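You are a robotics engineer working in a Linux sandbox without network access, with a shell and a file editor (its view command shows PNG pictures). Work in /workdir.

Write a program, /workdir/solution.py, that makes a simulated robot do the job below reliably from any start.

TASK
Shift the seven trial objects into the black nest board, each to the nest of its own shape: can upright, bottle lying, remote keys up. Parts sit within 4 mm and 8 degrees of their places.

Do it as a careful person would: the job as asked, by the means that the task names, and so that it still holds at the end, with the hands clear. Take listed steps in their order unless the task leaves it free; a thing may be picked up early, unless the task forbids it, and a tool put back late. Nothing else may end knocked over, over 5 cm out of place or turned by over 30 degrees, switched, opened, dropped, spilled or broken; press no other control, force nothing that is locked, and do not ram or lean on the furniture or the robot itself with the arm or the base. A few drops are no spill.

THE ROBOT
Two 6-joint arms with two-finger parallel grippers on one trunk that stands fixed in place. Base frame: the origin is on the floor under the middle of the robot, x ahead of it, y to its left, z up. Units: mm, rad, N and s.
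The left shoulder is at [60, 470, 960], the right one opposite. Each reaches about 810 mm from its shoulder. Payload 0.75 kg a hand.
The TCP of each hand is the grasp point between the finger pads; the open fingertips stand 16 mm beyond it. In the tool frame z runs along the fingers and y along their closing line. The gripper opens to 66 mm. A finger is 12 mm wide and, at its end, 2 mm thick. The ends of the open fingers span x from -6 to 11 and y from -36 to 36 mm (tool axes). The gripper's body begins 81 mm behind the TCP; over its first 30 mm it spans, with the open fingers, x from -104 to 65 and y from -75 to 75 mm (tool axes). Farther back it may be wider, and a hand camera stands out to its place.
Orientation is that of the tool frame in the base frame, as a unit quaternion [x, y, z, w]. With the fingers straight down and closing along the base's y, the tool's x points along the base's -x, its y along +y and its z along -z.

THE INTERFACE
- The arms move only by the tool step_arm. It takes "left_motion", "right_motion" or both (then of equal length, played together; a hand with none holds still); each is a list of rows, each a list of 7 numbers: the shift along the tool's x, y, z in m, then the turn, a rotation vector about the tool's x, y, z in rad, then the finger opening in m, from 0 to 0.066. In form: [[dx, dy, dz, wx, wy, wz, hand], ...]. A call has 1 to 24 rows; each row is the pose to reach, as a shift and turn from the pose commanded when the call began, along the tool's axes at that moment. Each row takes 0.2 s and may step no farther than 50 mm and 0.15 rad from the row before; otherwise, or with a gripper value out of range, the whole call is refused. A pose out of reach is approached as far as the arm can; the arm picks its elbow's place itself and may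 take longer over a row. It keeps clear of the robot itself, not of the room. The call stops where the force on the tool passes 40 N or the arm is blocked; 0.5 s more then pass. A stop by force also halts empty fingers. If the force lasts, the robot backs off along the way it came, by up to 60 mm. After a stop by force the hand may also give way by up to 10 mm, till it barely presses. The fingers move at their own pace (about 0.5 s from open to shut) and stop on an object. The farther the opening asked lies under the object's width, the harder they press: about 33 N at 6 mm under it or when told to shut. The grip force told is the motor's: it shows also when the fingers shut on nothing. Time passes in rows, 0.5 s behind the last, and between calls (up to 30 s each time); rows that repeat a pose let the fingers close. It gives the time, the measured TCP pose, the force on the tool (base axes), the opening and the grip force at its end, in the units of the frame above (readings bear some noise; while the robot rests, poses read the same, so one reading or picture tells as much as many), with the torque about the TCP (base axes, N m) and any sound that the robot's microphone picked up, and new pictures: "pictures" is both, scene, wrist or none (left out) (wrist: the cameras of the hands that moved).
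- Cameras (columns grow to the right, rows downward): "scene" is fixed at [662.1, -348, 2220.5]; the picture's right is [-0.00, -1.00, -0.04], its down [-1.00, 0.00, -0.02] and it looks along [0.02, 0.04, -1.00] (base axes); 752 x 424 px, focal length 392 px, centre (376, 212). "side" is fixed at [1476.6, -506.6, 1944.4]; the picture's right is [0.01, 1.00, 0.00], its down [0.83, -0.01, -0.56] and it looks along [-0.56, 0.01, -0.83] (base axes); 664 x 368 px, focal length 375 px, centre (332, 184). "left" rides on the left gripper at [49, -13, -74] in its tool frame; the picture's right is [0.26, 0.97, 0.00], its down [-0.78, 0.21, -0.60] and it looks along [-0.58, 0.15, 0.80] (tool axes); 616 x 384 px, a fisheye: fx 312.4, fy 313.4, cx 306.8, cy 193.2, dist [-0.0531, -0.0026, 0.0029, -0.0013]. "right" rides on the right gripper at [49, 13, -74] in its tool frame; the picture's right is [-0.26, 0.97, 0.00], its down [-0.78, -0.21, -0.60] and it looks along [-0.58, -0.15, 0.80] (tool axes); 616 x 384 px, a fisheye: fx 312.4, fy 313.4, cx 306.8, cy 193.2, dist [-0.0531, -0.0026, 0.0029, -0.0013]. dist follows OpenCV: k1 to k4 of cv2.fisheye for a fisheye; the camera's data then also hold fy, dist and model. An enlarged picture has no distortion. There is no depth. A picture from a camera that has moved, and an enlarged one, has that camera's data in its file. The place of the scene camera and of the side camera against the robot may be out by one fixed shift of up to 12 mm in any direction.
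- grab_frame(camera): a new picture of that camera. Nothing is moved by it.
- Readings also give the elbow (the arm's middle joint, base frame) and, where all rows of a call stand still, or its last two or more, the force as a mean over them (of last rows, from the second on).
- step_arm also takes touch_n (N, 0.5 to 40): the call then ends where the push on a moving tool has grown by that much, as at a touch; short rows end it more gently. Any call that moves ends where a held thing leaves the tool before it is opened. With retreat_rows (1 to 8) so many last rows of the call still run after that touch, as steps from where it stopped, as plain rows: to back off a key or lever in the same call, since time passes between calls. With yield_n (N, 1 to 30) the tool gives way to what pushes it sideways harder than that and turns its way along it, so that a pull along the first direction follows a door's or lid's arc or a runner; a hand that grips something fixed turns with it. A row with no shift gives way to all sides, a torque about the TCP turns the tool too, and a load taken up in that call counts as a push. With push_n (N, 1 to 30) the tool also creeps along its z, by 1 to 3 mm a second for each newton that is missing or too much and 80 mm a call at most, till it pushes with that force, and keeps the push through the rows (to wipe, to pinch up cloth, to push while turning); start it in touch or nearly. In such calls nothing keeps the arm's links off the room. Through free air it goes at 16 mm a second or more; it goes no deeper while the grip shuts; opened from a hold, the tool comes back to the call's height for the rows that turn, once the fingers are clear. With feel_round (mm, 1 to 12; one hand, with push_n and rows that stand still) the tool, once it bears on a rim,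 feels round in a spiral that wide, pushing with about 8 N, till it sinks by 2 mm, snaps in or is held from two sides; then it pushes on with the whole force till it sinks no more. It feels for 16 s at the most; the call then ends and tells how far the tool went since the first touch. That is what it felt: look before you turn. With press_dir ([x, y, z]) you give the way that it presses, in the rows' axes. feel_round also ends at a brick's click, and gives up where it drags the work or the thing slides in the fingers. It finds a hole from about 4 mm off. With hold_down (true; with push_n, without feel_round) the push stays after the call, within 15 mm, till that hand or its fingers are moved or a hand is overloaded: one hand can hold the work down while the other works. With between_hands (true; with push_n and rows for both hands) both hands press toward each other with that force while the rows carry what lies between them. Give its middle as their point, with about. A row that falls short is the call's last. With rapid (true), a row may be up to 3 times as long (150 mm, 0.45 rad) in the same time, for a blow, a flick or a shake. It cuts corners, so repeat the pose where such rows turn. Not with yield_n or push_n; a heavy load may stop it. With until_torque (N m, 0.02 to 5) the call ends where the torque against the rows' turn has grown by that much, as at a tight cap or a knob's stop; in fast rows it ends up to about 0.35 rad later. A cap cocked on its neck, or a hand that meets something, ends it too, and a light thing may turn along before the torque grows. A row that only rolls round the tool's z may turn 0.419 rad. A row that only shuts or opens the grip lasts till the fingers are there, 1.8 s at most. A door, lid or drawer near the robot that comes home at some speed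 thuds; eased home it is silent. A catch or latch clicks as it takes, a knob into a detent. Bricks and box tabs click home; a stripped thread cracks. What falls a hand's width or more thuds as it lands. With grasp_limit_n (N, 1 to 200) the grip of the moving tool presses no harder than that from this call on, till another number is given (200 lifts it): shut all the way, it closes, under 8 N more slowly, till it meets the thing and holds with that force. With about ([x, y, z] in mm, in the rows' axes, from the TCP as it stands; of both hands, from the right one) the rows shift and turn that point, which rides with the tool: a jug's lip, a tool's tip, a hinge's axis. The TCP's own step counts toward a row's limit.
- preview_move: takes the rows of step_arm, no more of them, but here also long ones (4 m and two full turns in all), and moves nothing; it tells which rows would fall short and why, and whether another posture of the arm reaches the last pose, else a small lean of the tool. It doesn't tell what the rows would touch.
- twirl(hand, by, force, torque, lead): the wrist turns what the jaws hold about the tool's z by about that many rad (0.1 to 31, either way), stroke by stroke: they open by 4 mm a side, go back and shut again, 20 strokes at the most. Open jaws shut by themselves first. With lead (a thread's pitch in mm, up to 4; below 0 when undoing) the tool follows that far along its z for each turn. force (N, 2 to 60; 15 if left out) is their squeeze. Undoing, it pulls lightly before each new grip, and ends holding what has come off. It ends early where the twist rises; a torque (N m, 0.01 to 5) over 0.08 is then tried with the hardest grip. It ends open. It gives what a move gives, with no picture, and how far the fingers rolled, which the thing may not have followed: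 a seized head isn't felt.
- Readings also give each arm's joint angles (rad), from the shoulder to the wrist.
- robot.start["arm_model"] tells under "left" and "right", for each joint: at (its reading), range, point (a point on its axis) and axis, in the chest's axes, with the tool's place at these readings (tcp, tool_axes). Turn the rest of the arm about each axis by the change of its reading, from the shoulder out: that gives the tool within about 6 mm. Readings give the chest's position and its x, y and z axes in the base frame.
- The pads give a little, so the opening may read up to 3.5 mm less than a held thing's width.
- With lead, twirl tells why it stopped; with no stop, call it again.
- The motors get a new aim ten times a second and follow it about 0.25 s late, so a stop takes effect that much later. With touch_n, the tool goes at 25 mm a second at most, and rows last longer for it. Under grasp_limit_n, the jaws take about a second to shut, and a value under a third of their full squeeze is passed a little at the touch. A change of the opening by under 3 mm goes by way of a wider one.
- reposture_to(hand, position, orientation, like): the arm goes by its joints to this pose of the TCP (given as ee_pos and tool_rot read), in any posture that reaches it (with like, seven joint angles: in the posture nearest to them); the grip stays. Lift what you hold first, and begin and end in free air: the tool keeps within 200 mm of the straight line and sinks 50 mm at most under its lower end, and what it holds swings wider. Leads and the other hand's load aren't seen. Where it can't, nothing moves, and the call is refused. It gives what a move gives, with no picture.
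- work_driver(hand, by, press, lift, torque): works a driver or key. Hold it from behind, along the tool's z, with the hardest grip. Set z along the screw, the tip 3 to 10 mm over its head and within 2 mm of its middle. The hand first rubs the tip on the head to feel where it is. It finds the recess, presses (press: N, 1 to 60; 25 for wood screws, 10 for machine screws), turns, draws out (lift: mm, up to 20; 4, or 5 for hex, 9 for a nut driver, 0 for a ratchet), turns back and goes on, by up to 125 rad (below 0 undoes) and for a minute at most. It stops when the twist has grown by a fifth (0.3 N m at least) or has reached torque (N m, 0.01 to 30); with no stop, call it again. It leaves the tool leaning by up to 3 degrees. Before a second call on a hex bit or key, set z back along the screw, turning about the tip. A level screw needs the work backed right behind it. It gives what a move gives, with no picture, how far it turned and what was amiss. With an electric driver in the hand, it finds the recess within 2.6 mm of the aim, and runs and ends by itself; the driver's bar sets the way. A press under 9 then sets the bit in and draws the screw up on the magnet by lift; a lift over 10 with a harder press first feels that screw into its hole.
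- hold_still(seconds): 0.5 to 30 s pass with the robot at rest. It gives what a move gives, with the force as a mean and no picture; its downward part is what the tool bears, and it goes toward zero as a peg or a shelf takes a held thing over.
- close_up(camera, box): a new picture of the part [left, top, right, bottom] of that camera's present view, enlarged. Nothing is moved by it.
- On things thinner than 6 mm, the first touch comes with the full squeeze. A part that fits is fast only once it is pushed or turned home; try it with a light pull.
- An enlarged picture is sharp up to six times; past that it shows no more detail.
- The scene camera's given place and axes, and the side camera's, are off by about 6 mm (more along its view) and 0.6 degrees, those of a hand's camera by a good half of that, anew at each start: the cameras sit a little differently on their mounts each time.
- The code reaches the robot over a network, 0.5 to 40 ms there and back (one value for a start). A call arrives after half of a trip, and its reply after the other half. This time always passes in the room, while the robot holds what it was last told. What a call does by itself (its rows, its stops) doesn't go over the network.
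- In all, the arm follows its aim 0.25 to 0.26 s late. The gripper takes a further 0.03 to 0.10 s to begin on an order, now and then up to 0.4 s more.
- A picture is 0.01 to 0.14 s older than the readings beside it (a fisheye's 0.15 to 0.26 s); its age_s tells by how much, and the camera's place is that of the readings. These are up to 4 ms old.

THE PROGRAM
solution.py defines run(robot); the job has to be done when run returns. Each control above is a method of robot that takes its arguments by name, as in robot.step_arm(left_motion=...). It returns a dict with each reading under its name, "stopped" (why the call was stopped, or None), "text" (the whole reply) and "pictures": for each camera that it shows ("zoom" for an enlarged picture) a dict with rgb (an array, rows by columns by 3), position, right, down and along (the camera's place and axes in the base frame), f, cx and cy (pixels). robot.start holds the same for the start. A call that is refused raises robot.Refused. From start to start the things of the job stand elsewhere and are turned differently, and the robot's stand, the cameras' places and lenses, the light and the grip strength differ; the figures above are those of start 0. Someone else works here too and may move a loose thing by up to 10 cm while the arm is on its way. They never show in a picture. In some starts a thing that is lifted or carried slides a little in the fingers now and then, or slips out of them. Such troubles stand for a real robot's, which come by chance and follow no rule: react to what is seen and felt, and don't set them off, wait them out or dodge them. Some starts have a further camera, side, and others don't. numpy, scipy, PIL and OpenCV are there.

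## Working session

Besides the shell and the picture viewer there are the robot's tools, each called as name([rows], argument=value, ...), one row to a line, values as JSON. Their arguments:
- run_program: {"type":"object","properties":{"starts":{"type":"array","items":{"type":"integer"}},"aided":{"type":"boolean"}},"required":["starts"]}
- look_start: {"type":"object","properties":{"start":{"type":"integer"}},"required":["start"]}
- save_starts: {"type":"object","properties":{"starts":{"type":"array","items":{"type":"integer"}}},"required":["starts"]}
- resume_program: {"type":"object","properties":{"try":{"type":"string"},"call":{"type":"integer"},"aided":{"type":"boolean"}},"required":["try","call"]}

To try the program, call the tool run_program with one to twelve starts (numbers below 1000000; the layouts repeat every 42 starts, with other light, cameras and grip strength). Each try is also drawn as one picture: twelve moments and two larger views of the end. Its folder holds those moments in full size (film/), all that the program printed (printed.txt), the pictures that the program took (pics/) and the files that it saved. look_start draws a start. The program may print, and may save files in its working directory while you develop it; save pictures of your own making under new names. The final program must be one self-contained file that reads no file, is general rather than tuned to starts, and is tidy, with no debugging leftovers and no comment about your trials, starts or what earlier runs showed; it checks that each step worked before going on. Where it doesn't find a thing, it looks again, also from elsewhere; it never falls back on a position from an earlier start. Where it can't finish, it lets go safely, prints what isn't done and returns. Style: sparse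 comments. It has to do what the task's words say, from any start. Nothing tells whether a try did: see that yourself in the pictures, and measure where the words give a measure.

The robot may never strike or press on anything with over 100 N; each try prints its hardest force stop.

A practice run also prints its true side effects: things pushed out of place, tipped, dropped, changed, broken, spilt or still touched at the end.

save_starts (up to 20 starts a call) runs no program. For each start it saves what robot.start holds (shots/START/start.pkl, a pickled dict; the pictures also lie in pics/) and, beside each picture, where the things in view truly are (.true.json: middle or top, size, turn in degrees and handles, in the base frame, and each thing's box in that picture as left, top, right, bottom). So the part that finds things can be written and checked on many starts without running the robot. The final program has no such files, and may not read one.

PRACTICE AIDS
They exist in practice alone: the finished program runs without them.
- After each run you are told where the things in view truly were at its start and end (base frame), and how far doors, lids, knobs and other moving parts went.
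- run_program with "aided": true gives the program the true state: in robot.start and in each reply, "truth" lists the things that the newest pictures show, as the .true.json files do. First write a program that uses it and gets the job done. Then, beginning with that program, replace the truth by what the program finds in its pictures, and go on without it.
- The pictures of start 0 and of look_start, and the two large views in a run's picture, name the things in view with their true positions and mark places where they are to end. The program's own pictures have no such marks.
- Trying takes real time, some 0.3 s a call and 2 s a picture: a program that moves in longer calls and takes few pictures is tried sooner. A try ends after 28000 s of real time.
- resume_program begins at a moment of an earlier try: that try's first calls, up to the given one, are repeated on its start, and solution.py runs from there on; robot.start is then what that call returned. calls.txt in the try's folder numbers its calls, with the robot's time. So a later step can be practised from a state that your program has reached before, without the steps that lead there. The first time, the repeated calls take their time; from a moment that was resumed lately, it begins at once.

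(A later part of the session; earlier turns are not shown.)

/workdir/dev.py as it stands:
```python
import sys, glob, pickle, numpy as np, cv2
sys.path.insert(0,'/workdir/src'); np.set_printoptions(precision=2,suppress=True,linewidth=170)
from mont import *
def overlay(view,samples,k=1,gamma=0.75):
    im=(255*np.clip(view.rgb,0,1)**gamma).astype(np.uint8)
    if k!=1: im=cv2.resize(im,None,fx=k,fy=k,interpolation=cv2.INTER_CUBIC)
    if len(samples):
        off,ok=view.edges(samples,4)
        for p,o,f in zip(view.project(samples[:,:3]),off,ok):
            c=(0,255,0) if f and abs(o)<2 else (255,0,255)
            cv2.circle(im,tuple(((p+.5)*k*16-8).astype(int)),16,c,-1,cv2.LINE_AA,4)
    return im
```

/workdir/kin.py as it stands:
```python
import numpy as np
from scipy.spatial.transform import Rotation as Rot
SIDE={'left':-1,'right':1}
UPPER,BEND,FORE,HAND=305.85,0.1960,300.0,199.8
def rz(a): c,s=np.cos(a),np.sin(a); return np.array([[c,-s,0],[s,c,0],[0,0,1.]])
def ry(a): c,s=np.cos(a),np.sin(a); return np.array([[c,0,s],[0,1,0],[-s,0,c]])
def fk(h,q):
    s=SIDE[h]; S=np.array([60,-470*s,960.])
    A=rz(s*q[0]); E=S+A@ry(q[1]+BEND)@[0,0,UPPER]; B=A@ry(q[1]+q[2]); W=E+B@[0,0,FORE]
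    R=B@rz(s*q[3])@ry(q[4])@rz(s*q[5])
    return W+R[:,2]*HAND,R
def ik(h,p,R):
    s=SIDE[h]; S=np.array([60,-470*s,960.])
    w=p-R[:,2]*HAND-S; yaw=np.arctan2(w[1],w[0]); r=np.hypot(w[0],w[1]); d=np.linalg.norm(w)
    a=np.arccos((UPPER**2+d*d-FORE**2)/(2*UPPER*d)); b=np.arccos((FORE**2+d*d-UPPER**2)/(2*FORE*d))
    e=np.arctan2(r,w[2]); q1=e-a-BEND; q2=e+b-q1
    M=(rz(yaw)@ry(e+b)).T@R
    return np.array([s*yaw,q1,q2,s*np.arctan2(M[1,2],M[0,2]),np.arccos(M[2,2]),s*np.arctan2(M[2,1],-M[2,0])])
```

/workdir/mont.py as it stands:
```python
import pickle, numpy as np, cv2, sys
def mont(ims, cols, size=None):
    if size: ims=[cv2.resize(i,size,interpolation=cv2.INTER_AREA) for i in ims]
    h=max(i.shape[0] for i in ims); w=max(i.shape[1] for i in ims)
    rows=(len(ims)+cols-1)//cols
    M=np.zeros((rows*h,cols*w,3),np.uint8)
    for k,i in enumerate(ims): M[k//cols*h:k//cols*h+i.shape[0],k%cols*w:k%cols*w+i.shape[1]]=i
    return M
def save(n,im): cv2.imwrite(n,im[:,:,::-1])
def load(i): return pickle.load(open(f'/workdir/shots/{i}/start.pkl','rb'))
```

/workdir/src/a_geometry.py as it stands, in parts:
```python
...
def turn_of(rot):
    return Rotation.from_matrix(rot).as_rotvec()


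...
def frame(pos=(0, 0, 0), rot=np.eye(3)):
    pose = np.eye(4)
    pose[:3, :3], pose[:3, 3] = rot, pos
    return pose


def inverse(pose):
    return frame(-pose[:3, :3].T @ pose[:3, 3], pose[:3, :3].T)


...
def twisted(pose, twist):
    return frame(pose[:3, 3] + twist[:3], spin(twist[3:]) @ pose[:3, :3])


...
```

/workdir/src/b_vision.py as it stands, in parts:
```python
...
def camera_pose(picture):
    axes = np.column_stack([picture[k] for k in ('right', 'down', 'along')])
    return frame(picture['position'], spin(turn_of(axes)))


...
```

```bash
cd /workdir && cat > lag1.py <<'E'
from dev import *
from c_shapes import *
from kin import *
from scipy.optimize import least_squares
for f in ['runs/007_start4','runs/007_start7']:
  L=pickle.load(open(f+'/log.pkl','rb'))
  for h in ('right','left'):
    mv=[(c,r) for t,c,r in L if t=='move' and c['h']==h]
    Q=np.array([np.array(r[h+'_joint angles'])[[0,1,3,4,5,6]] for c,r in mv]); Q0=np.array([c['q0'] for c,r in mv]); C=[frame(*fk(h,c['cmd'])) for c,r in mv]
    S=frame(*fk(h,Q0[0])); d=np.sign(Q-Q0); big=abs(Q-Q0)>0.03
    def lags(x):
        E=twisted(S,x[:6])@inverse(S)
        return Q-np.array([ik(h,(E@c)[:3,3],(E@c)[:3,:3]) for c in C])
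    a=np.sin(Q[:,1]+BEND); b=np.sin(Q[:,1]+Q[:,2]); c=np.sin(Q[:,1]+Q[:,2]+Q[:,4])
    def model(x):
        m=-d*x[6:12]; m[:,1]+=x[12]*a+x[13]*b; m[:,2]+=x[14]*b; m[:,4]+=x[15]*c
        m[:,1]-=d[:,1]*x[16]*a; m[:,1]+=x[17]; m[:,2]+=x[18]; m[:,4]+=x[19]
        return m
    s=least_squares(lambda x:np.r_[((lags(x)-model(x))*big).ravel()*1e3,x[:3]/10],np.zeros(20),loss='soft_l1')
    x=s.x; print(f,h,'E',x[:3],x[3:6]*1e3,'w',x[6:12]*1e3,'g',x[12:]*1e3)
    R=(lags(x)-model(x))*big*1e3; print('rms',np.sqrt((R**2).sum(0)/big.sum(0)))
    if f.endswith('4') and h=='right':
        for l,q,q0,r in zip(lags(x),Q,Q0,R): print((l*1e3).round().astype(int),((q-q0)*1e3).round().astype(int),q.round(2))
E
python3 lag1.py
```

```text
runs/007_start4 right E [ 0.01 -0.21 10.5 ] [ 17.81 -15.25  -0.58] w [ 2.98 20.05  5.38  2.64  3.46  4.87] g [ 32.09 -11.58  -2.97  -7.2   -3.53  16.27  11.95  -4.18]
rms [2.44 2.22 3.99 2.81 3.56 4.21]
[ 7 16  6 -5 -1  2] [-1352  -732   958    19  -247 -1011] [-0.46 -0.49  2.24  0.02  1.38 -0.12]
[ 1  4 18 -3 -5  2] [1082  916 -800  311 -218 1965] [0.62 0.42 1.44 0.33 1.17 1.85]
[ 2  8  0  1  2 -2] [   0   79   88   28 -148  -66] [0.62 0.5  1.53 0.36 1.02 1.78]
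[ 3 43  5 -3 -8  8] [ -403   -80   145  -334    36 -3060] [ 0.22  0.42  1.68  0.02  1.05 -1.28]
[ -6  41   7  -1 -10 -11] [ 183 -185   54 -117  192  358] [ 0.4   0.24  1.73 -0.09  1.25 -0.92]
[-3  8  2  6  2 -7] [  63  131   66 -415 -368 2412] [ 0.47  0.37  1.8  -0.51  0.88  1.49]
[ -2   6   0  12   0 -16] [ -4  12   7  -7 -21   9] [ 0.46  0.38  1.8  -0.52  0.86  1.5 ]
[-2  8 14  1 -4  2] [ 0  7 -9 -9  7 14] [ 0.46  0.39  1.79 -0.52  0.86  1.52]
[ 1 45 -5  2  2  0] [11  0  0 -1  3  3] [ 0.48  0.39  1.79 -0.52  0.87  1.52]
[ 2 15  5 -2 -3  4] [ 307  307 -703  384  838 1254] [ 0.78  0.69  1.09 -0.14  1.7   2.77]
[ 3 45  1 -4  3  2] [ -239  -290   365   216  -370 -1803] [0.54 0.4  1.46 0.08 1.34 0.97]
[-2 39  3  1  2 -6] [ 120  -35  169  -14 -153   52] [0.66 0.37 1.62 0.06 1.18 1.02]
[ 5 35  3 -1 -3  6] [ -214  -202   230   -64   -67 -1637] [ 0.45  0.17  1.86 -0.    1.12 -0.62]
[ 1  0  9  0 -2  0] [ -4   7  18   5 -22  -4] [ 0.44  0.17  1.87  0.    1.09 -0.62]
[ 0  3 17  4 -3  2] [-2  9 -7  0  7 -1] [ 0.44  0.18  1.87  0.    1.1  -0.62]
[-4  6 13  4  1 -5] [ 4  0  0  0 -2  3] [ 0.45  0.18  1.87  0.    1.1  -0.62]
[ 2  5 18 -2 -1 -6] [ -94  143  -28  190  -37 1676] [0.35 0.32 1.84 0.19 1.06 1.06]
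[ 1 39 13 -1 -5  0] [  -14  -137   -53  -215   199 -1302] [ 0.34  0.19  1.78 -0.02  1.26 -0.24]
[-3  6 17  3  1  0] [ 284  297 -361 -132 -188  998] [ 0.62  0.48  1.42 -0.16  1.07  0.75]
[  0  41   9  -1 -13   1] [-197  -94  204  158  124 -768] [ 0.43  0.39  1.63  0.    1.2  -0.01]
[-1  5  7  4  0 -1] [  0   7   7   0 -16   0] [ 0.43  0.4   1.64  0.    1.18 -0.01]
[-1  6 15  4 -3  1] [-2  7 -8  0  9  0] [ 0.42  0.4   1.63  0.    1.19 -0.01]
[-3 42  3  0  3 -1] [ 5  0  0 -3 -4  5] [ 0.43  0.4   1.63  0.    1.18 -0.01]
[-5  3 23  3 -9 -5] [ 417    0  -20 -400 -140 1456] [ 0.85  0.4   1.61 -0.4   1.04  1.45]
[ 4 38  7 -5 -7  6] [ -378   -54   142   334    34 -2396] [ 0.47  0.35  1.75 -0.07  1.08 -0.95]
[  0  26   9  -4 -14  -6] [-911 -482  354   80   89  499] [-0.44 -0.13  2.1   0.01  1.17 -0.45]
[ -6   3  15   3  -1 -10] [ 101  395 -153  -59  -67  134] [-0.34  0.26  1.95 -0.04  1.1  -0.32]
[-1 16  6 -7 -5  7] [ 2  1 -2  3  0  2] [-0.34  0.26  1.95 -0.04  1.1  -0.31]
[-3 15  8 -8 -5  5] [0 0 0 2 0 0] [-0.34  0.26  1.95 -0.04  1.1  -0.31]
[ 3 22 -3 -8 -2  5] [-114 -747  274   43  295 -142] [-0.45 -0.48  2.22  0.    1.4  -0.46]
runs/007_start4 left E [ 0.41  0.3  11.78] [-19.03 -16.6    0.67] w [ 2.87 35.4   8.43  3.63  2.55  5.03] g [ 41.82 -30.58  65.05  35.49 -12.5   27.01 -51.59  -5.5 ]
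rms [2.02 3.42 6.92 2.35 4.93 2.89]
runs/007_start7 right E [-0.23 -1.05 14.5 ] [ 21.17 -13.41   0.44] w [ 3.17 16.52  6.56  3.22  2.45  4.42] g [ 20.23 -14.67 -20.    19.43   7.87  28.49  35.43 -10.92]
rms [0.88 3.35 5.61 3.23 4.34 3.33]
runs/007_start7 left E [ 0.65 -0.66  9.62] [ -8.33 -16.46   0.23] w [2.4  3.4  7.35 3.17 3.24 3.01] g [  5.4   39.15  38.3   16.01  26.76 -14.33 -22.38  -8.61]
rms [1.28 4.46 8.65 2.96 5.49 2.75]
```

```bash
cd /workdir && cp solution.py collect1.py && (cat kin.py; cat <<'E'
import pickle
LOG=[]
def run(robot):
    h='right'; st={}
    def sync(p,R):
        r=robot.reposture_to(hand=h,position=[float(v) for v in p],orientation=[float(v) for v in Rot.from_matrix(R).as_quat()])
        st['cmd']=ik(h,np.array(p,float),R); log('sync',r)
    def log(tag,r):
        r=dict(r); r.pop('arm_model',0); LOG.append((tag,st['cmd'].copy(),r))
    def go(qs,tag,w=0.066,**k):
        pc,Rc=fk(h,st['cmd']); rows=[]
        for q in qs:
            a,A=fk(h,q); rows.append([*map(float,Rc.T@(a-pc)/1000),*map(float,Rot.from_matrix(Rc.T@A).as_rotvec()),w])
        r=robot.step_arm(right_motion=rows,**k); st['cmd']=np.array(qs[-1]); log(tag,r); return r
    for p,R in (([400,-170,960],rz(0.5)@ry(np.pi)),([520,-100,960],rz(-0.7)@ry(np.pi))):
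        sync(p,R); go([st['cmd']],'hold'); go([st['cmd']]*5,'hold'); base=st['cmd'].copy()
        amp=np.array([10,35,20,12,12,12])*1e-3
        for k in list(range(1,9))+list(range(7,-9,-1))+list(range(-7,9)):
            go([base+amp*k/8],'saw')
        for k in (-3,3,-3,3):
            c=st['cmd']; go([c+(base+amp*k-c)*t for t in np.linspace(0,1,5)[1:]],'big')
            go([st['cmd']]*3,'hold')
        for n in (1,2,4,8):
            for k in (-1,1):
                c=st['cmd']; go([c+(base+amp*k-c)*t for t in np.linspace(0,1,n+1)[1:]],'n%d'%n)
    R=ry(np.pi); sync([380,-520,900],R); sync([380,-520,800],R)
    go([st['cmd']]*4,'shut',0.0)
    for z in list(np.arange(795,730,-3.))+list(np.arange(736,830,6.)):
        r=go([ik(h,np.array([380,-520,z]),R)]*2,'press',0.0)
        if r['stopped']: break
    sync([380,-520,800],R)
    r=go([ik(h,np.array([380,-520,z]),R) for z in np.arange(797,740,-3.)],'touch',0.0,touch_n=4)
    go([st['cmd']]*2,'hold',0.0)
    for k in range(8):
        r=robot.step_arm(right_motion=[[0,0,-0.004,0,0,0,0]]); log('up',r)
    pickle.dump(LOG,open('log.pkl','wb'))
E
) > solution.py
```

```text
(no output)
```

run_program(starts=[0,4])

```text
start 0: the program crashed; ended at 43 s after 52 calls; force stops 0; side effects: none; picture: runs/008_start0/film.png
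truly, at the start (base frame, mm): mini can middle [405.0, 109.0, 794.0], turned 170.0 degrees; mini bottle middle [380.0, 186.0, 768.0], turned -177.0 degrees; mini remote middle [515.0, 195.0, 759.0], turned -169.0 degrees; wooden cube middle [430.0, 37.0, 767.0], turned -152.0 degrees; three-sided prism middle [493.0, 3.0, 768.0], turned 168.0 degrees; six-sided prism middle [363.0, 27.0, 771.0], turned -10.0 degrees; oval block middle [574.0, 30.0, 765.0], turned -76.0 degrees; wooden peg middle [593.0, -70.0, 793.0], turned -90.0 degrees; turntable run button middle [688.0, -5.0, 790.0], slid to -0.0 (shut 0.0, open 2.0); peg board middle [595.0, -130.0, 764.0], turned -88.0 degrees; wooden peg middle [660.0, -128.0, 785.0], turned -90.0 degrees; wooden peg middle [667.0, -188.0, 785.0], turned -90.0 degrees; tennis ball middle [597.0, -342.0, 787.0], turned -89.0 degrees
truly, at the end (base frame, mm): mini can middle [405.0, 109.0, 794.0], turned 170.0 degrees; mini bottle middle [380.0, 186.0, 768.0], turned -177.0 degrees; mini remote middle [515.0, 195.0, 759.0], turned -169.0 degrees; wooden cube middle [430.0, 37.0, 767.0], turned -152.0 degrees; three-sided prism middle [493.0, 3.0, 768.0], turned 168.0 degrees; six-sided prism middle [363.0, 27.0, 771.0], turned -10.0 degrees; oval block middle [574.0, 30.0, 765.0], turned -76.0 degrees; peg board middle [595.0, -130.0, 764.0], turned -88.0 degrees; wooden peg middle [593.0, -70.0, 793.0], turned -90.0 degrees; tennis ball middle [597.0, -342.0, 787.0], turned -89.0 degrees; wooden peg middle [660.0, -128.0, 785.0], turned -90.0 degrees; small grey tray middle [597.0, -342.0, 761.0], turned -89.0 degrees; wooden peg middle [667.0, -188.0, 785.0], turned -90.0 degrees; turntable run button middle [688.0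, -5.0, 790.0], slid to -0.0 (shut 0.0, open 2.0); letter block middle [755.0, -145.0, 767.0], turned -78.0 degrees
truly, parts that move: turntable run button slides from 0 (shut) to 2 (open) mm: -0 at the start, -0 to -0 on the way, -0 at the end
Traceback (most recent call last):
  File "solution.py", line 43, in run
    c=st['cmd']; go([c+(base+amp*k-c)*t for t in np.linspace(0,1,n+1)[1:]],'n%d'%n)
                 ~~^^^^^^^^^^^^^^^^^^^^^^^^^^^^^^^^^^^^^^^^^^^^^^^^^^^^^^^^^^^^^^^^
  File "solution.py", line 32, in go
    r=robot.step_arm(right_motion=rows,**k); st['cmd']=np.array(qs[-1]); log(tag,r); return r
Refused: row 1 steps farther than a row can; nothing moved

start 4: the program crashed; ended at 42 s after 52 calls; force stops 0; side effects: none; picture: runs/008_start4/film.png
truly, at the start (base frame, mm): mini can middle [331.0, 3.0, 794.0], turned -3.0 degrees; mini bottle middle [414.0, 100.0, 768.0], turned -170.0 degrees; mini remote middle [552.0, 54.0, 759.0], turned -94.0 degrees; wooden cube middle [509.0, -58.0, 767.0], turned -163.0 degrees; three-sided prism middle [410.0, -19.0, 768.0], turned -87.0 degrees; six-sided prism middle [417.0, -84.0, 771.0], turned -102.0 degrees; oval block middle [615.0, 91.0, 765.0], turned -34.0 degrees; wooden peg middle [593.0, -170.0, 793.0], turned -90.0 degrees; peg board middle [595.0, -230.0, 764.0], turned -88.0 degrees; wooden peg middle [660.0, -228.0, 785.0], turned -90.0 degrees
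truly, at the end (base frame, mm): mini can middle [331.0, 3.0, 794.0], turned -3.0 degrees; mini bottle middle [414.0, 100.0, 768.0], turned -170.0 degrees; mini remote middle [552.0, 54.0, 759.0], turned -94.0 degrees; wooden cube middle [509.0, -58.0, 767.0], turned -163.0 degrees; three-sided prism middle [410.0, -19.0, 768.0], turned -87.0 degrees; six-sided prism middle [417.0, -84.0, 771.0], turned -102.0 degrees; oval block middle [615.0, 91.0, 765.0], turned -34.0 degrees; wooden peg middle [593.0, -170.0, 793.0], turned -90.0 degrees; peg board middle [595.0, -230.0, 764.0], turned -88.0 degrees; wooden peg middle [660.0, -228.0, 785.0], turned -90.0 degrees; wooden peg middle [667.0, -288.0, 785.0], turned -90.0 degrees; turntable run button middle [688.0, -105.0, 790.0], slid to -0.0 (shut 0.0, open 2.0); tennis ball middle [634.0, -424.0, 787.0], turned -66.0 degrees; small grey tray middle [634.0, -424.0, 761.0], turned -66.0 degrees; letter block middle [755.0, -245.0, 767.0], turned -78.0 degrees
truly, parts that move: turntable run button slides from 0 (shut) to 2 (open) mm: -0 at the start, -0 to -0 on the way, -0 at the end
Traceback (most recent call last):
  File "solution.py", line 43, in run
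    c=st['cmd']; go([c+(base+amp*k-c)*t for t in np.linspace(0,1,n+1)[1:]],'n%d'%n)
                 ~~^^^^^^^^^^^^^^^^^^^^^^^^^^^^^^^^^^^^^^^^^^^^^^^^^^^^^^^^^^^^^^^^
  File "solution.py", line 32, in go
    r=robot.step_arm(right_motion=rows,**k); st['cmd']=np.array(qs[-1]); log(tag,r); return r
Refused: row 1 steps farther than a row can; nothing moved
```

run_program(starts=[0,4])

```text
start 0: the program crashed; ended at 57 s after 58 calls; force stops 0; side effects: none; picture: runs/009_start0/film.png
truly, at the start (base frame, mm): mini can middle [405.0, 109.0, 794.0], turned 170.0 degrees; mini bottle middle [380.0, 186.0, 768.0], turned -177.0 degrees; mini remote middle [515.0, 195.0, 759.0], turned -169.0 degrees; wooden cube middle [430.0, 37.0, 767.0], turned -152.0 degrees; three-sided prism middle [493.0, 3.0, 768.0], turned 168.0 degrees; six-sided prism middle [363.0, 27.0, 771.0], turned -10.0 degrees; oval block middle [574.0, 30.0, 765.0], turned -76.0 degrees; wooden peg middle [593.0, -70.0, 793.0], turned -90.0 degrees; turntable run button middle [688.0, -5.0, 790.0], slid to -0.0 (shut 0.0, open 2.0); peg board middle [595.0, -130.0, 764.0], turned -88.0 degrees; wooden peg middle [660.0, -128.0, 785.0], turned -90.0 degrees; wooden peg middle [667.0, -188.0, 785.0], turned -90.0 degrees; tennis ball middle [597.0, -342.0, 787.0], turned -89.0 degrees
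truly, at the end (base frame, mm): mini can middle [405.0, 109.0, 794.0], turned 170.0 degrees; mini bottle middle [380.0, 186.0, 768.0], turned -177.0 degrees; mini remote middle [515.0, 195.0, 759.0], turned -169.0 degrees; wooden cube middle [430.0, 37.0, 767.0], turned -152.0 degrees; three-sided prism middle [493.0, 3.0, 768.0], turned 168.0 degrees; six-sided prism middle [363.0, 27.0, 771.0], turned -10.0 degrees; oval block middle [574.0, 30.0, 765.0], turned -76.0 degrees; wooden peg middle [593.0, -70.0, 793.0], turned -90.0 degrees; peg board middle [595.0, -130.0, 764.0], turned -88.0 degrees; tennis ball middle [597.0, -342.0, 787.0], turned -89.0 degrees; wooden peg middle [660.0, -128.0, 785.0], turned -90.0 degrees; wooden peg middle [667.0, -188.0, 785.0], turned -90.0 degrees; small grey tray middle [597.0, -342.0, 761.0], turned -89.0 degrees; turntable run button middle [688.0, -5.0, 790.0], slid to -0.0 (shut 0.0, open 2.0); letter block middle [755.0, -145.0, 767.0], turned -78.0 degrees; letter block middle [790.0, -200.0, 767.0], turned -55.0 degrees
truly, parts that move: turntable run button slides from 0 (shut) to 2 (open) mm: -0 at the start, -0 to -0 on the way, -0 at the end
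Traceback (most recent call last):
  File "solution.py", line 34, in run
    sync(p,R); go([st['cmd']],'hold'); go([st['cmd']]*5,'hold'); base=st['cmd'].copy()
    ~~~~^^^^^
  File "solution.py", line 24, in sync
    r=robot.reposture_to(hand=h,position=[float(v) for v in p],orientation=[float(v) for v in Rot.from_matrix(R).as_quat()])
Refused: it found no way there; nothing moved

start 4: the program crashed; ended at 56 s after 58 calls; force stops 0; side effects: none; picture: runs/009_start4/film.png
truly, at the start (base frame, mm): mini can middle [331.0, 3.0, 794.0], turned -3.0 degrees; mini bottle middle [414.0, 100.0, 768.0], turned -170.0 degrees; mini remote middle [552.0, 54.0, 759.0], turned -94.0 degrees; wooden cube middle [509.0, -58.0, 767.0], turned -163.0 degrees; three-sided prism middle [410.0, -19.0, 768.0], turned -87.0 degrees; six-sided prism middle [417.0, -84.0, 771.0], turned -102.0 degrees; oval block middle [615.0, 91.0, 765.0], turned -34.0 degrees; wooden peg middle [593.0, -170.0, 793.0], turned -90.0 degrees; peg board middle [595.0, -230.0, 764.0], turned -88.0 degrees; wooden peg middle [660.0, -228.0, 785.0], turned -90.0 degrees
truly, at the end (base frame, mm): mini can middle [331.0, 3.0, 794.0], turned -3.0 degrees; mini bottle middle [414.0, 100.0, 768.0], turned -170.0 degrees; mini remote middle [552.0, 54.0, 759.0], turned -94.0 degrees; wooden cube middle [509.0, -58.0, 767.0], turned -163.0 degrees; three-sided prism middle [410.0, -19.0, 768.0], turned -87.0 degrees; six-sided prism middle [417.0, -84.0, 771.0], turned -102.0 degrees; oval block middle [615.0, 91.0, 765.0], turned -34.0 degrees; wooden peg middle [593.0, -170.0, 793.0], turned -90.0 degrees; peg board middle [595.0, -230.0, 764.0], turned -88.0 degrees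; wooden peg middle [660.0, -228.0, 785.0], turned -90.0 degrees; wooden peg middle [667.0, -288.0, 785.0], turned -90.0 degrees; turntable run button middle [688.0, -105.0, 790.0], slid to -0.0 (shut 0.0, open 2.0); tennis ball middle [634.0, -424.0, 787.0], turned -66.0 degrees; small grey tray middle [634.0, -424.0, 761.0], turned -66.0 degrees; letter block middle [755.0, -245.0, 767.0], turned -78.0 degrees
truly, parts that move: turntable run button slides from 0 (shut) to 2 (open) mm: -0 at the start, -0 to -0 on the way, -0 at the end
Traceback (most recent call last):
  File "solution.py", line 34, in run
    sync(p,R); go([st['cmd']],'hold'); go([st['cmd']]*5,'hold'); base=st['cmd'].copy()
    ~~~~^^^^^
  File "solution.py", line 24, in sync
    r=robot.reposture_to(hand=h,position=[float(v) for v in p],orientation=[float(v) for v in Rot.from_matrix(R).as_quat()])
Refused: it found no way there; nothing moved
```

```bash
cd /workdir && sed -i 's/\[520,-100,960\]/[490,-140,900]/; s/^def run(robot):/def run(robot):\n    try: main(robot)\n    finally: pickle.dump(LOG,open("log.pkl","wb"))\ndef main(robot):/' solution.py && python3 -c "
from kin import *
print(ik('right',np.array([490,-140,900.]),rz(-.7)@ry(np.pi)))"
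```

```text
[ 6.54570767e-01  7.33827389e-01  9.81100248e-01 -1.20866247e-16
  1.42666502e+00  1.35457077e+00]
```

run_program(starts=[0,4])

```text
start 0: the program ran to its end; ended at 144 s after 142 calls; force stops 1, the hardest at 46 N; side effects: none; picture: runs/010_start0/film.png
truly, at the start (base frame, mm): mini can middle [405.0, 109.0, 794.0], turned 170.0 degrees; mini bottle middle [380.0, 186.0, 768.0], turned -177.0 degrees; mini remote middle [515.0, 195.0, 759.0], turned -169.0 degrees; wooden cube middle [430.0, 37.0, 767.0], turned -152.0 degrees; three-sided prism middle [493.0, 3.0, 768.0], turned 168.0 degrees; six-sided prism middle [363.0, 27.0, 771.0], turned -10.0 degrees; oval block middle [574.0, 30.0, 765.0], turned -76.0 degrees; wooden peg middle [593.0, -70.0, 793.0], turned -90.0 degrees; turntable run button middle [688.0, -5.0, 790.0], slid to -0.0 (shut 0.0, open 2.0); peg board middle [595.0, -130.0, 764.0], turned -88.0 degrees; wooden peg middle [660.0, -128.0, 785.0], turned -90.0 degrees; wooden peg middle [667.0, -188.0, 785.0], turned -90.0 degrees; tennis ball middle [597.0, -342.0, 787.0], turned -89.0 degrees
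truly, at the end (base frame, mm): mini can middle [405.0, 109.0, 794.0], turned 170.0 degrees; mini bottle middle [380.0, 186.0, 768.0], turned -177.0 degrees; mini remote middle [515.0, 195.0, 759.0], turned -169.0 degrees; wooden cube middle [430.0, 37.0, 767.0], turned -152.0 degrees; three-sided prism middle [493.0, 3.0, 768.0], turned 168.0 degrees; six-sided prism middle [363.0, 27.0, 771.0], turned -10.0 degrees; oval block middle [574.0, 30.0, 765.0], turned -76.0 degrees; tennis ball middle [597.0, -342.0, 787.0], turned -89.0 degrees; small grey tray middle [597.0, -342.0, 761.0], turned -89.0 degrees; wooden peg middle [593.0, -70.0, 793.0], turned -90.0 degrees; turntable run button middle [688.0, -5.0, 790.0], slid to -0.0 (shut 0.0, open 2.0); peg board middle [595.0, -130.0, 764.0], turned -88.0 degrees; wooden peg middle [660.0, -128.0, 785.0], turned -90.0 degrees; wooden peg middle [667.0, -188.0, 785.0], turned -90.0 degrees
truly, parts that move: turntable run button slides from 0 (shut) to 2 (open) mm: -0 at the start, -0 to -0 on the way, -0 at the end

start 4: the program ran to its end; ended at 140 s after 142 calls; force stops 1, the hardest at 45 N; side effects: none; picture: runs/010_start4/film.png
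truly, at the start (base frame, mm): mini can middle [331.0, 3.0, 794.0], turned -3.0 degrees; mini bottle middle [414.0, 100.0, 768.0], turned -170.0 degrees; mini remote middle [552.0, 54.0, 759.0], turned -94.0 degrees; wooden cube middle [509.0, -58.0, 767.0], turned -163.0 degrees; three-sided prism middle [410.0, -19.0, 768.0], turned -87.0 degrees; six-sided prism middle [417.0, -84.0, 771.0], turned -102.0 degrees; oval block middle [615.0, 91.0, 765.0], turned -34.0 degrees; wooden peg middle [593.0, -170.0, 793.0], turned -90.0 degrees; peg board middle [595.0, -230.0, 764.0], turned -88.0 degrees; wooden peg middle [660.0, -228.0, 785.0], turned -90.0 degrees
truly, at the end (base frame, mm): mini can middle [331.0, 3.0, 794.0], turned -3.0 degrees; mini bottle middle [414.0, 100.0, 768.0], turned -170.0 degrees; mini remote middle [552.0, 54.0, 759.0], turned -94.0 degrees; wooden cube middle [509.0, -58.0, 767.0], turned -163.0 degrees; three-sided prism middle [410.0, -19.0, 768.0], turned -87.0 degrees; six-sided prism middle [417.0, -84.0, 771.0], turned -102.0 degrees; oval block middle [615.0, 91.0, 765.0], turned -34.0 degrees; tennis ball middle [634.0, -424.0, 787.0], turned -66.0 degrees; small grey tray middle [634.0, -424.0, 761.0], turned -66.0 degrees; peg board middle [595.0, -230.0, 764.0], turned -88.0 degrees; wooden peg middle [667.0, -288.0, 785.0], turned -90.0 degrees; wooden peg middle [660.0, -228.0, 785.0], turned -90.0 degrees; wooden peg middle [593.0, -170.0, 793.0], turned -90.0 degrees
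truly, parts that move: turntable run button slides from 0 (shut) to 2 (open) mm: -0 at the start, -0 to -0 on the way, -0 at the end
```

```bash
cd /workdir && cat > lag2.py <<'E'
from dev import *
from kin import *
import matplotlib
E
python3 -c "import matplotlib" ; cat > lag2.py <<'E'
from dev import *
from kin import *
L=pickle.load(open(sys.argv[1],'rb')); q0=0;c0=0
for k,(t,c,r) in enumerate(L):
    p=np.array(r['right_ee_pos']); R=Rot.from_quat(r['right_tool_rot']).as_matrix()
    q=np.array(r['right_joint angles'])[[0,1,3,4,5,6]]
    if k<58 or k>115:
      if t=='saw' and k%2: continue
      print(k,t,'%.1f'%r['time'],'dc',((c-c0)*1e3).round().astype(int),'dq',((q-q0)*1e3).round().astype(int),'lag',((q-c)*1e3).round().astype(int),(p-fk('right',c)[0]).round(1),p[2] if k>115 else '',r['right_ft_force'],r['stopped'] or '')
    q0=q;c0=c
print(L[0][2]['text']); print([ (r['text'],r['right_joint angles'],r['right_tool_rot']) for t,c,r in L if r['stopped']])
E
python3 lag2.py runs/010_start0/log.pkl
```

```text
0 sync 1.3 dc [ 723  353 1422    0 1366  223] dq [ 724  358 1421    0 1372  229] lag [ 1  5 -1  0  6  6] [-1.2  0.4 -1. ]  [1.3, 2.3, 5.1] 
1 hold 2.0 dc [0 0 0 0 0 0] dq [0 2 0 0 0 0] lag [ 1  7 -1  0  6  6] [-0.9  0.3 -2. ]  [-0.4, 1.6, 4.5] 
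2 hold 3.5 dc [0 0 0 0 0 0] dq [ 0  0  1  0 -2  0] lag [1 7 0 0 4 6] [-1.   0.1 -2.5]  [-0.4, 0.5, 3.9] 
4 saw 5.0 dc [2 9 5 3 3 3] dq [0 5 4 0 0 0] lag [-1  3 -1 -3  1  3] [ 0.8 -0.8 -0.9]  [4.3, 2.1, 5.4] 
6 saw 6.5 dc [3 9 5 3 3 3] dq [ 0 12  2  5  0  0] lag [-4  6 -4 -1 -2  0] [ 1.8 -0.2 -1.4]  [1.9, 0.8, 4.3] 
8 saw 8.1 dc [2 9 5 3 3 3] dq [ 2  7 10  4  2  1] lag [-4  4  1  0 -3 -2] [ 1.8 -1.  -2. ]  [1.1, 0.7, 3.9] 
10 saw 9.6 dc [3 9 5 3 3 3] dq [2 7 4 5 2 2] lag [-5  3  0  2 -4 -3] [ 1.6 -0.8 -0.9]  [1.9, 1.4, 3.4] 
12 saw 11.1 dc [-3 -9 -5 -3 -3 -3] dq [ 0  0  0 -5  5 -3] lag [-2 11  5  0  4 -3] [-1.1 -2.3 -6.5]  [-7.1, -7.8, -2.1] 
14 saw 12.5 dc [-2 -9 -5 -3 -3 -3] dq [ 0  2  0 -4 -2 -2] lag [ 0 22 10 -1  5 -2] [ -2.6  -2.9 -11.8]  [-3.6, -3.3, -1.4] 
16 saw 14.0 dc [-3 -9 -5 -3 -3 -3] dq [-2  0 -6 -2 -5 -4] lag [ 1 31  9  0  3 -3] [ -2.7  -2.4 -15.9]  [-1.5, 0.1, -2.8] 
18 saw 15.5 dc [-2 -9 -5 -3 -3 -3] dq [-2 -2 -1 -1 -5  0] lag [ 1 38 13  2  1  0] [ -3.8  -1.6 -20.5]  [0.5, 1.3, -3.8] 
20 saw 17.0 dc [-2 -9 -5 -3 -3 -3] dq [ 0 -2 -6 -2 -6 -1] lag [ 4 44 12  3 -2  2] [ -3.6  -0.6 -23.4]  [2.5, 3.6, -4.2] 
22 saw 18.5 dc [-3 -9 -5 -3 -3 -3] dq [ -3 -12  -7  -3  -5  -2] lag [ 3 41 10  3 -4  3] [ -2.5   0.4 -21.3]  [7.8, 7.4, -1.6] 
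24 saw 19.9 dc [-2 -9 -5 -3 -3 -3] dq [-2 -9 -3 -7  0 -4] lag [ 4 41 12 -1 -1  2] [ -3.   -0.9 -22.5]  [1.6, 1.4, -5.2] 
26 saw 21.6 dc [-3 -9 -5 -3 -3 -3] dq [-3 -5 -9 -2  5 -3] lag [ 3 45  8  0  7  2] [ -3.2  -0.7 -23. ]  [-0.8, -1.5, -7.7] 
28 saw 23.1 dc [3 9 5 3 3 3] dq [ 0 -2  0  0 -3  0] lag [ 1 34  3 -3  1 -1] [ -0.1  -0.6 -16.7]  [5.1, 4.0, -1.7] 
30 saw 24.5 dc [2 9 5 3 3 3] dq [0 0 7 7 0 0] lag [-2 25  5  1 -2 -4] [  0.3  -1.  -12.8]  [9.7, 8.6, 3.0] 
32 saw 26.0 dc [3 9 5 3 3 3] dq [3 0 2 0 0 5] lag [-1 16  2 -2 -5 -2] [ 1.1 -0.4 -8.1]  [6.6, 4.6, 2.7] 
34 saw 27.4 dc [2 9 5 3 3 3] dq [5 0 5 3 3 4] lag [ 1  8  2 -2 -5 -1] [ 0.4  0.4 -3.9]  [2.4, 1.8, 4.3] 
36 saw 29.0 dc [2 9 5 3 3 3] dq [0 4 7 2 6 1] lag [-1  3  4 -3 -2 -3] [ 0.1 -0.9 -2.7]  [-1.0, -1.9, 1.4] 
38 saw 30.5 dc [3 9 5 3 3 3] dq [0 9 5 5 1 0] lag [-4  3  4 -1 -4 -6] [ 0.7 -1.7 -2.6]  [-1.7, -1.2, 2.7] 
40 saw 32.0 dc [2 9 5 3 3 3] dq [ 0 10  9  4  2  0] lag [-6  4  8  0 -5 -9] [ 0.8 -2.5 -4.4]  [-1.5, -2.5, 2.3] 
42 saw 33.5 dc [3 9 5 3 3 3] dq [4 9 0 1 4 6] lag [-5  5  3 -2 -4 -6] [ 1.2 -1.7 -3. ]  [-2.1, -2.1, 1.8] 
43 big 34.8 dc [ -40 -140  -80  -48  -48  -48] dq [ -30 -105  -64  -47  -37  -35] lag [ 5 40 19 -1  7  7] [ -4.   -0.3 -25.1]  [-0.8, 0.3, -5.7] 
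44 hold 36.0 dc [0 0 0 0 0 0] dq [ 0  0 -2 -1  0  0] lag [ 5 40 17 -2  7  7] [ -3.2  -0.2 -24.3]  [-0.7, 0.8, -5.8] 
45 big 37.3 dc [ 60 210 120  72  72  72] dq [ 58 169  96  71  66  66] lag [ 3 -1 -7 -3  1  1] [1.1 2.2 2.3]  [3.0, 0.9, 2.8] 
46 hold 38.4 dc [0 0 0 0 0 0] dq [0 2 5 2 0 0] lag [ 3  1 -2 -1  1  1] [-0.6  1.   0.2]  [3.5, 1.9, 2.8] 
47 big 39.8 dc [ -60 -210 -120  -72  -72  -72] dq [ -54 -171 -108  -68  -59  -70] lag [ 9 40 10  3 14  3] [ -4.6   1.7 -22.3]  [-0.9, -0.8, -6.1] 
48 hold 40.9 dc [0 0 0 0 0 0] dq [-2  0 -4  0  0 -2] lag [ 7 40  6  3 14  1] [ -3.7   1.8 -20.7]  [-2.2, -0.2, -6.0] 
49 big 42.4 dc [ 60 210 120  72  72  72] dq [ 49 161 128  66  51  65] lag [-4 -9 14 -3 -7 -6] [ 0.2 -3.2  0.6]  [0.0, -0.5, 2.4] 
50 hold 43.6 dc [0 0 0 0 0 0] dq [0 3 0 0 6 2] lag [-4 -6 14 -3 -1 -4] [-0.8 -4.1 -0.5]  [-3.3, -3.9, 1.5] 
51 n4 44.9 dc [ -40 -140  -80  -48  -48  -48] dq [-32 -98 -75 -42 -43 -39] lag [ 4 36 19  3  4  5] [ -5.4  -1.3 -22. ]  [-1.7, -0.4, -5.9] 
52 n4 46.2 dc [20 70 40 24 24 24] dq [13 40 12 18 23 18] lag [-3  6 -9 -3  3 -1] [ 2.9 -0.6 -0.2]  [2.5, 1.0, 3.4] 
53 n8 48.4 dc [-20 -70 -40 -24 -24 -24] dq [ -9 -36 -18 -21 -18 -16] lag [ 8 40 13  0  9  7] [ -5.6  -0.7 -21.8]  [-0.4, 0.6, -5.3] 
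54 n8 50.5 dc [20 70 40 24 24 24] dq [ 7 33 32 21 11 14] lag [-5  3  5 -3 -4 -3] [ 1.6 -2.3 -2.2]  [2.7, 2.0, 4.7] 
55 n16 54.2 dc [-20 -70 -40 -24 -24 -24] dq [-14 -28 -32 -18 -18 -19] lag [ 1 45 13  3  2  2] [ -3.5  -1.  -24. ]  [-0.3, 0.0, -5.1] 
56 n16 58.0 dc [20 70 40 24 24 24] dq [16 28 32 19 14 14] lag [-3  3  5 -2 -8 -8] [ 1.4 -1.6 -2.3]  [1.9, 0.6, 3.8] 
57 sync 59.5 dc [ -78  345 -461  -12   49 1120] dq [ -72  349 -450  -10   58 1124] lag [ 3  6 16  0  1 -4] [-4.4 -1.3 -7.7]  [-18.6, -13.8, -2.7] 
116 shut 121.2 dc [0 0 0 0 0 0] dq [ 0  6  1  0 -2  0] lag [ 0  5 -3  2  6 -2] [-0.   0.1 -0.7] 799.3 [0.5, 0.0, 4.5] 
117 press 122.1 dc [  0  14   2   0 -16   0] dq [  0  12   0   0 -12   0] lag [ 0  3 -5  2 11 -2] [-0.5  0.   0. ] 795.0 [0.6, -1.2, 5.3] 
118 press 123.1 dc [  0   9   1   0 -10   0] dq [  0  10   0   0 -12   0] lag [ 0  5 -7  2  8 -2] [ 0.2  0.  -0.3] 791.7 [2.1, -0.4, 5.0] 
119 press 124.0 dc [  0   9   1   0 -10   0] dq [ 0  9  0  0 -7  0] lag [ 0  5 -8  2 11 -2] [-0.1 -0.1 -0.2] 788.8 [0.3, 0.1, 4.3] 
120 press 124.9 dc [  0   9   1   0 -10   0] dq [ 0  7  2 -2 -7  0] lag [ 0  3 -7  0 14 -2] [0.3 0.  0.5] 786.5 [0.5, -0.2, 5.2] 
121 press 125.9 dc [  0   9   1   0 -10   0] dq [  0   7   0   0 -12  -2] lag [ 0  2 -8  0 11 -4] [ 0.8 -0.4  0.8] 783.8 [3.8, -0.3, 6.5] 
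122 press 126.8 dc [  0   9   1   0 -10   0] dq [ -2  12   0   0 -11   0] lag [-2  5 -8  0 10 -4] [ 0.6 -0.4  0. ] 780.0 [2.5, -0.7, 5.0] 
123 press 127.7 dc [  0   9   1   0 -10   0] dq [  0   9   2   0 -10   0] lag [-2  5 -7  0 10 -4] [ 0.6 -0.5  0. ] 777.0 [2.6, -0.2, 4.6] 
124 press 128.7 dc [  0   9   1   0 -10   0] dq [ 2 10  0  0 -9  0] lag [ 0  6 -8  0 10 -4] [ 0.2 -0.5 -0.6] 773.4 [1.0, -0.8, 4.4] 
125 press 129.6 dc [ 0  9  0  0 -9  0] dq [  0  13   0   0 -12   0] lag [ 0 10 -8  0  8 -4] [ 0.3 -0.4 -1.6] 769.4 [0.6, -0.5, 5.4] 
126 press 130.5 dc [ 0  9  0  0 -9  0] dq [ 0  3  0  0 -5  0] lag [ 0  4 -8  0 12 -4] [ 0.2 -0.3 -0.3] 767.7 [1.7, 0.8, 5.0] 
127 press 131.5 dc [ 0  9  0  0 -9  0] dq [-2  4  2  0 -4  0] lag [-2 -1 -7  0 17 -4] [ 0.3 -0.3  1.8] 766.8 [-1.8, 0.8, 11.8] 
128 press 132.4 dc [ 0  9  0  0 -9  0] dq [ 0  1  0  0 -3  0] lag [ -2 -10  -7   0  24  -4] [ 0.5 -0.5  4.6] 766.6 [-4.4, -1.5, 23.8] 
129 press 133.3 dc [ 0  9  0  0 -9  0] dq [ 0  0  1  0 -2  0] lag [ -2 -19  -6   0  31  -4] [ 0.6 -0.6  7.5] 766.5 [-5.8, -0.6, 31.9] 
130 press 134.4 dc [ 0  9  0  0 -9  0] dq [ 5 -3  0  9  0 -2] lag [  3 -31  -6   9  40  -6] [ 0.5  1.6 11. ] 767.0 [1.4, -0.4, -1.6] stopped in row 2 (right hand): the force on the tool passed its limit at 46 N (the readings are from after the stop); the commanded pose is now the measured one
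131 sync 135.3 dc [   0 -131   -9    0  140    0] dq [ -3 -65   0  -6  94   0] lag [ 0 34  4  3 -6 -6] [ -6.6   1.5 -12. ] 788.0 [2.6, -0.1, -8.2] 
132 touch 136.9 dc [   0  172    8    0 -179    0] dq [ -2   4   0   0 -17  -3] lag [  -2 -133   -4    3  156   -9] [-4.1  0.4 43.6] 786.6 [-1.6, 0.3, -4.3] stopped in row 5 (right hand): the force on the tool changed by as much as was asked; the commanded pose now lies on the row's line, as far along as the tool got
133 hold 137.8 dc [0 0 0 0 0 0] dq [0 0 0 0 1 0] lag [  -2 -133   -4    3  157   -9] [-4.   0.4 43.7] 786.7 [-1.3, 0.5, -2.8] 
134 up 138.5 dc [0 0 0 0 0 0] dq [0 0 0 0 9 0] lag [  -2 -133   -4    3  166   -9] [-5.9  0.8 43.8] 786.8 [3.0, 0.5, -6.4] 
135 up 139.3 dc [0 0 0 0 0 0] dq [-2 -7  0  0 14  0] lag [  -4 -140   -4    3  180   -9] [-7.   0.8 46.3] 789.3 [2.8, 0.5, -8.3] 
136 up 140.0 dc [0 0 0 0 0 0] dq [  0 -13   0   2  14   0] lag [  -4 -153   -4    5  194   -9] [-7.7  0.6 50.6] 793.6 [-0.1, -0.4, -8.9] 
137 up 140.7 dc [0 0 0 0 0 0] dq [  0 -13   0   0  14  -2] lag [  -4 -166   -4    5  208  -11] [-8.2  0.9 54.7] 797.7 [0.3, 0.1, -8.5] 
138 up 141.4 dc [0 0 0 0 0 0] dq [ 0 -7 -1  0 12  0] lag [  -4 -173   -5    5  220  -11] [-8.9  0.9 57.4] 800.4 [-2.4, -0.1, -8.8] 
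139 up 142.2 dc [0 0 0 0 0 0] dq [  0 -11  -2   0  14   0] lag [  -4 -184   -7    5  234  -11] [-9.2  0.8 61.4] 804.4 [-3.4, 0.7, -8.9] 
140 up 142.9 dc [0 0 0 0 0 0] dq [  0 -12   0   0  11   0] lag [  -4 -196   -7    5  245  -11] [-8.9  0.9 65.3] 808.3 [-0.7, -0.2, -8.8] 
141 up 143.6 dc [0 0 0 0 0 0] dq [  0 -14  -2   0  15   0] lag [  -4 -210   -9    5  260  -11] [-9.7  1.3 69.7] 812.7 [-2.7, 0.6, -8.9] 
time: 1.3
left_ee_pos: [387.0, 157.8, 962.4]
left_tool_rot: [0.0, 1.0, 0.004, -0.005]
left_ft_force: [3.7, -4.0, 3.0]
left_wrist_torque: [0.26, 0.18, 0.0]
left_width: 66.1
left_grasp_force: 0.1
left_joint angles: [0.763, 0.356, 0.0, 1.41, 0.002, 1.389, 0.761]
left_elbow: [175.2, 359.3, 1219.7]
right_ee_pos: [398.8, -169.6, 959.0]
right_tool_rot: [-0.245, 0.969, -0.002, -0.003]
right_ft_force: [1.3, 2.3, 5.1]
right_wrist_torque: [-0.2, 0.17, 0.02]
right_width: 66.0
right_grasp_force: 0.1
right_joint angles: [0.724, 0.358, 0.0, 1.421, 0.0, 1.372, 0.229]
right_elbow: [181.3, -363.2, 1222.2]
chest position: [-0.0, 0.1, 959.9]
chest axes: [[1.0, 0.0, 0.0], [0.0, 1.0, 0.0], [0.0, 0.0, 1.0]]
[("time: 134.4\nleft_ee_pos: [386.6, 158.0, 961.9]\nleft_tool_rot: [0.0, 1.0, 0.004, -0.004]\nleft_ft_force: [-0.6, 1.0, -0.1]\nleft_wrist_torque: [-0.02, -0.02, 0.03]\nleft_width: 66.1\nleft_grasp_force: 0.1\nleft_joint angles: [0.761, 0.354, 0.0, 1.414, 0.002, 1.386, 0.759]\nleft_elbow: [174.9, 358.3, 1222.3]\nright_ee_pos: [380.5, -518.4, 767.0]\nright_tool_rot: [0.0, 1.0, 0.002, -0.002]\nright_ft_force: [1.4, -0.4, -1.6]\nright_wrist_torque: [0.08, 0.2, -0.06]\nright_width: 0.0\nright_grasp_force: 0.0\nright_joint angles: [-0.152, 0.365, 0.0, 2.204, 0.009, 0.576, -0.161]\nright_elbow: [222.5, -495.9, 1217.5]\nright joints allow a turn about the tool's z of: [3.142, -2.793]\nchest position: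 [0.1, 0.1, 960.1]\nchest axes: [[1.0, 0.0001, 0.0], [-0.0001, 1.0, -0.0001], [0.0, 0.0001, 1.0]]\nstops so far: 1, the hardest at 46 N\nstopped in row 2 (right hand): the force on the tool passed its limit at 46 N (the readings are from after the stop); the commanded pose is now the measured one", [-0.152, 0.365, 0.0, 2.204, 0.009, 0.576, -0.161], [0.0, 1.0, 0.002, -0.002]), ("time: 136.9\nleft_ee_pos: [386.6, 158.0, 961.9]\nleft_tool_rot: [0.0, 1.0, 0.004, -0.004]\nleft_ft_force: [0.5, -0.5, -1.0]\nleft_wrist_torque: [0.02, 0.02, -0.01]\nleft_width: 66.1\nleft_grasp_force: 0.1\nleft_joint angles: [0.761, 0.354, 0.0, 1.414, 0.002, 1.386, 0.759]\nleft_elbow: [174.9, 358.3, 1222.3]\nright_ee_pos: [375.9, -519.6, 786.6]\nright_tool_rot: [-0.002, 1.0, 0.002, -0.01]\nright_ft_force: [-1.6, 0.3, -4.3]\nright_wrist_torque: [-0.03, -0.27, 0.05]\nright_width: 0.0\nright_grasp_force: 0.1\nright_joint angles: [-0.157, 0.304, 0.0, 2.204, 0.003, 0.653, -0.164]\nright_elbow: [203.7, -492.7, 1226.8]\nright joints allow a turn about the tool's z of: [3.142, -2.793]\nchest position: [0.1, -0.0, 960.1]\nchest axes: [[1.0, 0.0, 0.0], [0.0, 1.0, 0.0], [0.0, 0.0, 1.0]]\nstops so far: 1, the hardest at 46 N\nstopped in row 5 (right hand): the force on the tool changed by as much as was asked; the commanded pose now lies on the row's line, as far along as the tool got", [-0.157, 0.304, 0.0, 2.204, 0.003, 0.653, -0.164], [-0.002, 1.0, 0.002, -0.01])]Traceback (most recent call last):
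  File "<string>", line 1, in <module>
    import matplotlib
ModuleNotFoundError: No module named 'matplotlib'
```

```bash
cd /workdir && cat > t1.py <<'E'
from dev import *
from c_shapes import *
from kin import *
np.set_printoptions(precision=4)
L=pickle.load(open('runs/007_start4/log.pkl','rb'))
s=L[0][2]; print(s['arm_model']['right'], s['right_joint angles'])
n=0
for t,c,r in L:
    if t=='wrist' and c['h']=='right':
        z=r['pictures']['zoom']
        if n==0: print({k:v for k,v in z.items() if k!='rgb'}); print([k for k in r]); print(r.get('text')); print(r['arm_model']['right']['at'])
        n+=1
        q=c['q']; T=frame(*fk('right',q)); m=inverse(T)@camera_pose(z)
        T2=frame(last['right_ee_pos'],Rot.from_quat(last['right_tool_rot']).as_matrix()); m2=inverse(T2)@camera_pose(z)
        if n<8: print(m[:3,3],turn_of(m[:3,:3]),m2[:3,3],turn_of(m2[:3,:3]),last['chest position'])
    if t=='move': last=r
for i in range(5):
    s=load(i); h='right'; T2=frame(s['right_ee_pos'],Rot.from_quat(s['right_tool_rot']).as_matrix()); m=inverse(T2)@camera_pose(s['pictures'][h]); print(m[:3,3],turn_of(m[:3,:3]),s['pictures'][h]['f'],s['pictures'][h]['rgb'].shape,s['pictures']['scene']['rgb'].shape)
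E
python3 t1.py
```

```text
{'at': [0.89518, 0.23824, 0.0, 1.28526, -0.00017, 1.63084, 0.89361], 'range': [[-3.05433, 3.05433], [-1.81514, 1.22173], [0.0, 0.0], [0.03491, 3.10669], [-3.05433, 3.05433], [-1.8326, 2.19911], [-3.05433, 3.05433]], 'point': [[60.0, -470.0, -48.1], [60.0, -470.0, 0.0], [60.0, -470.0, 0.0], [140.5, -369.6, 277.5], [265.4, -213.7, 286.9], [327.9, -135.7, 291.6], [327.0, -136.8, 186.9]], 'axis': [[0.0, 0.0, 1.0], [-0.7804, 0.6253, 0.0], [0.0, 0.0, 0.0], [-0.7804, 0.6253, 0.0], [0.6246, 0.7795, 0.0472], [-0.7803, 0.6253, -0.0002], [-0.0078, -0.0101, -0.9999]], 'slides': [False, False, False, False, False, False, False], 'tcp': [326.4, -137.8, 91.9], 'tool_axes': [[-1.0, -0.0008, 0.007], [-0.0008, 0.9999, -0.0101], [-0.007, -0.0101, -0.9999]]} [0.895, 0.239, 0.0, 1.285, 0.0, 1.63, 0.894]
{'position': array([ 430. , -111.3,  957.5]), 'right': array([ 0.9961, -0.0068, -0.0886]), 'down': array([ 0.0219, -0.9471,  0.3202]), 'along': array([-0.0861, -0.3209, -0.9432]), 'f': 378.5, 'cx': 304.9, 'cy': 427.4, 'age_s': 0.152}
['stopped', 'text', '1.21 times; it has an f, cx and cy of its own', 'truth', 'pictures']
1.21 times; it has an f, cx and cy of its ownTraceback (most recent call last):
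  File "/workdir/t1.py", line 11, in <module>
    if n==0: print({k:v for k,v in z.items() if k!='rgb'}); print([k for k in r]); print(r.get('text')); print(r['arm_model']['right']['at'])
                                                                                                               ~^^^^^^^^^^^^^
KeyError: 'arm_model'
```

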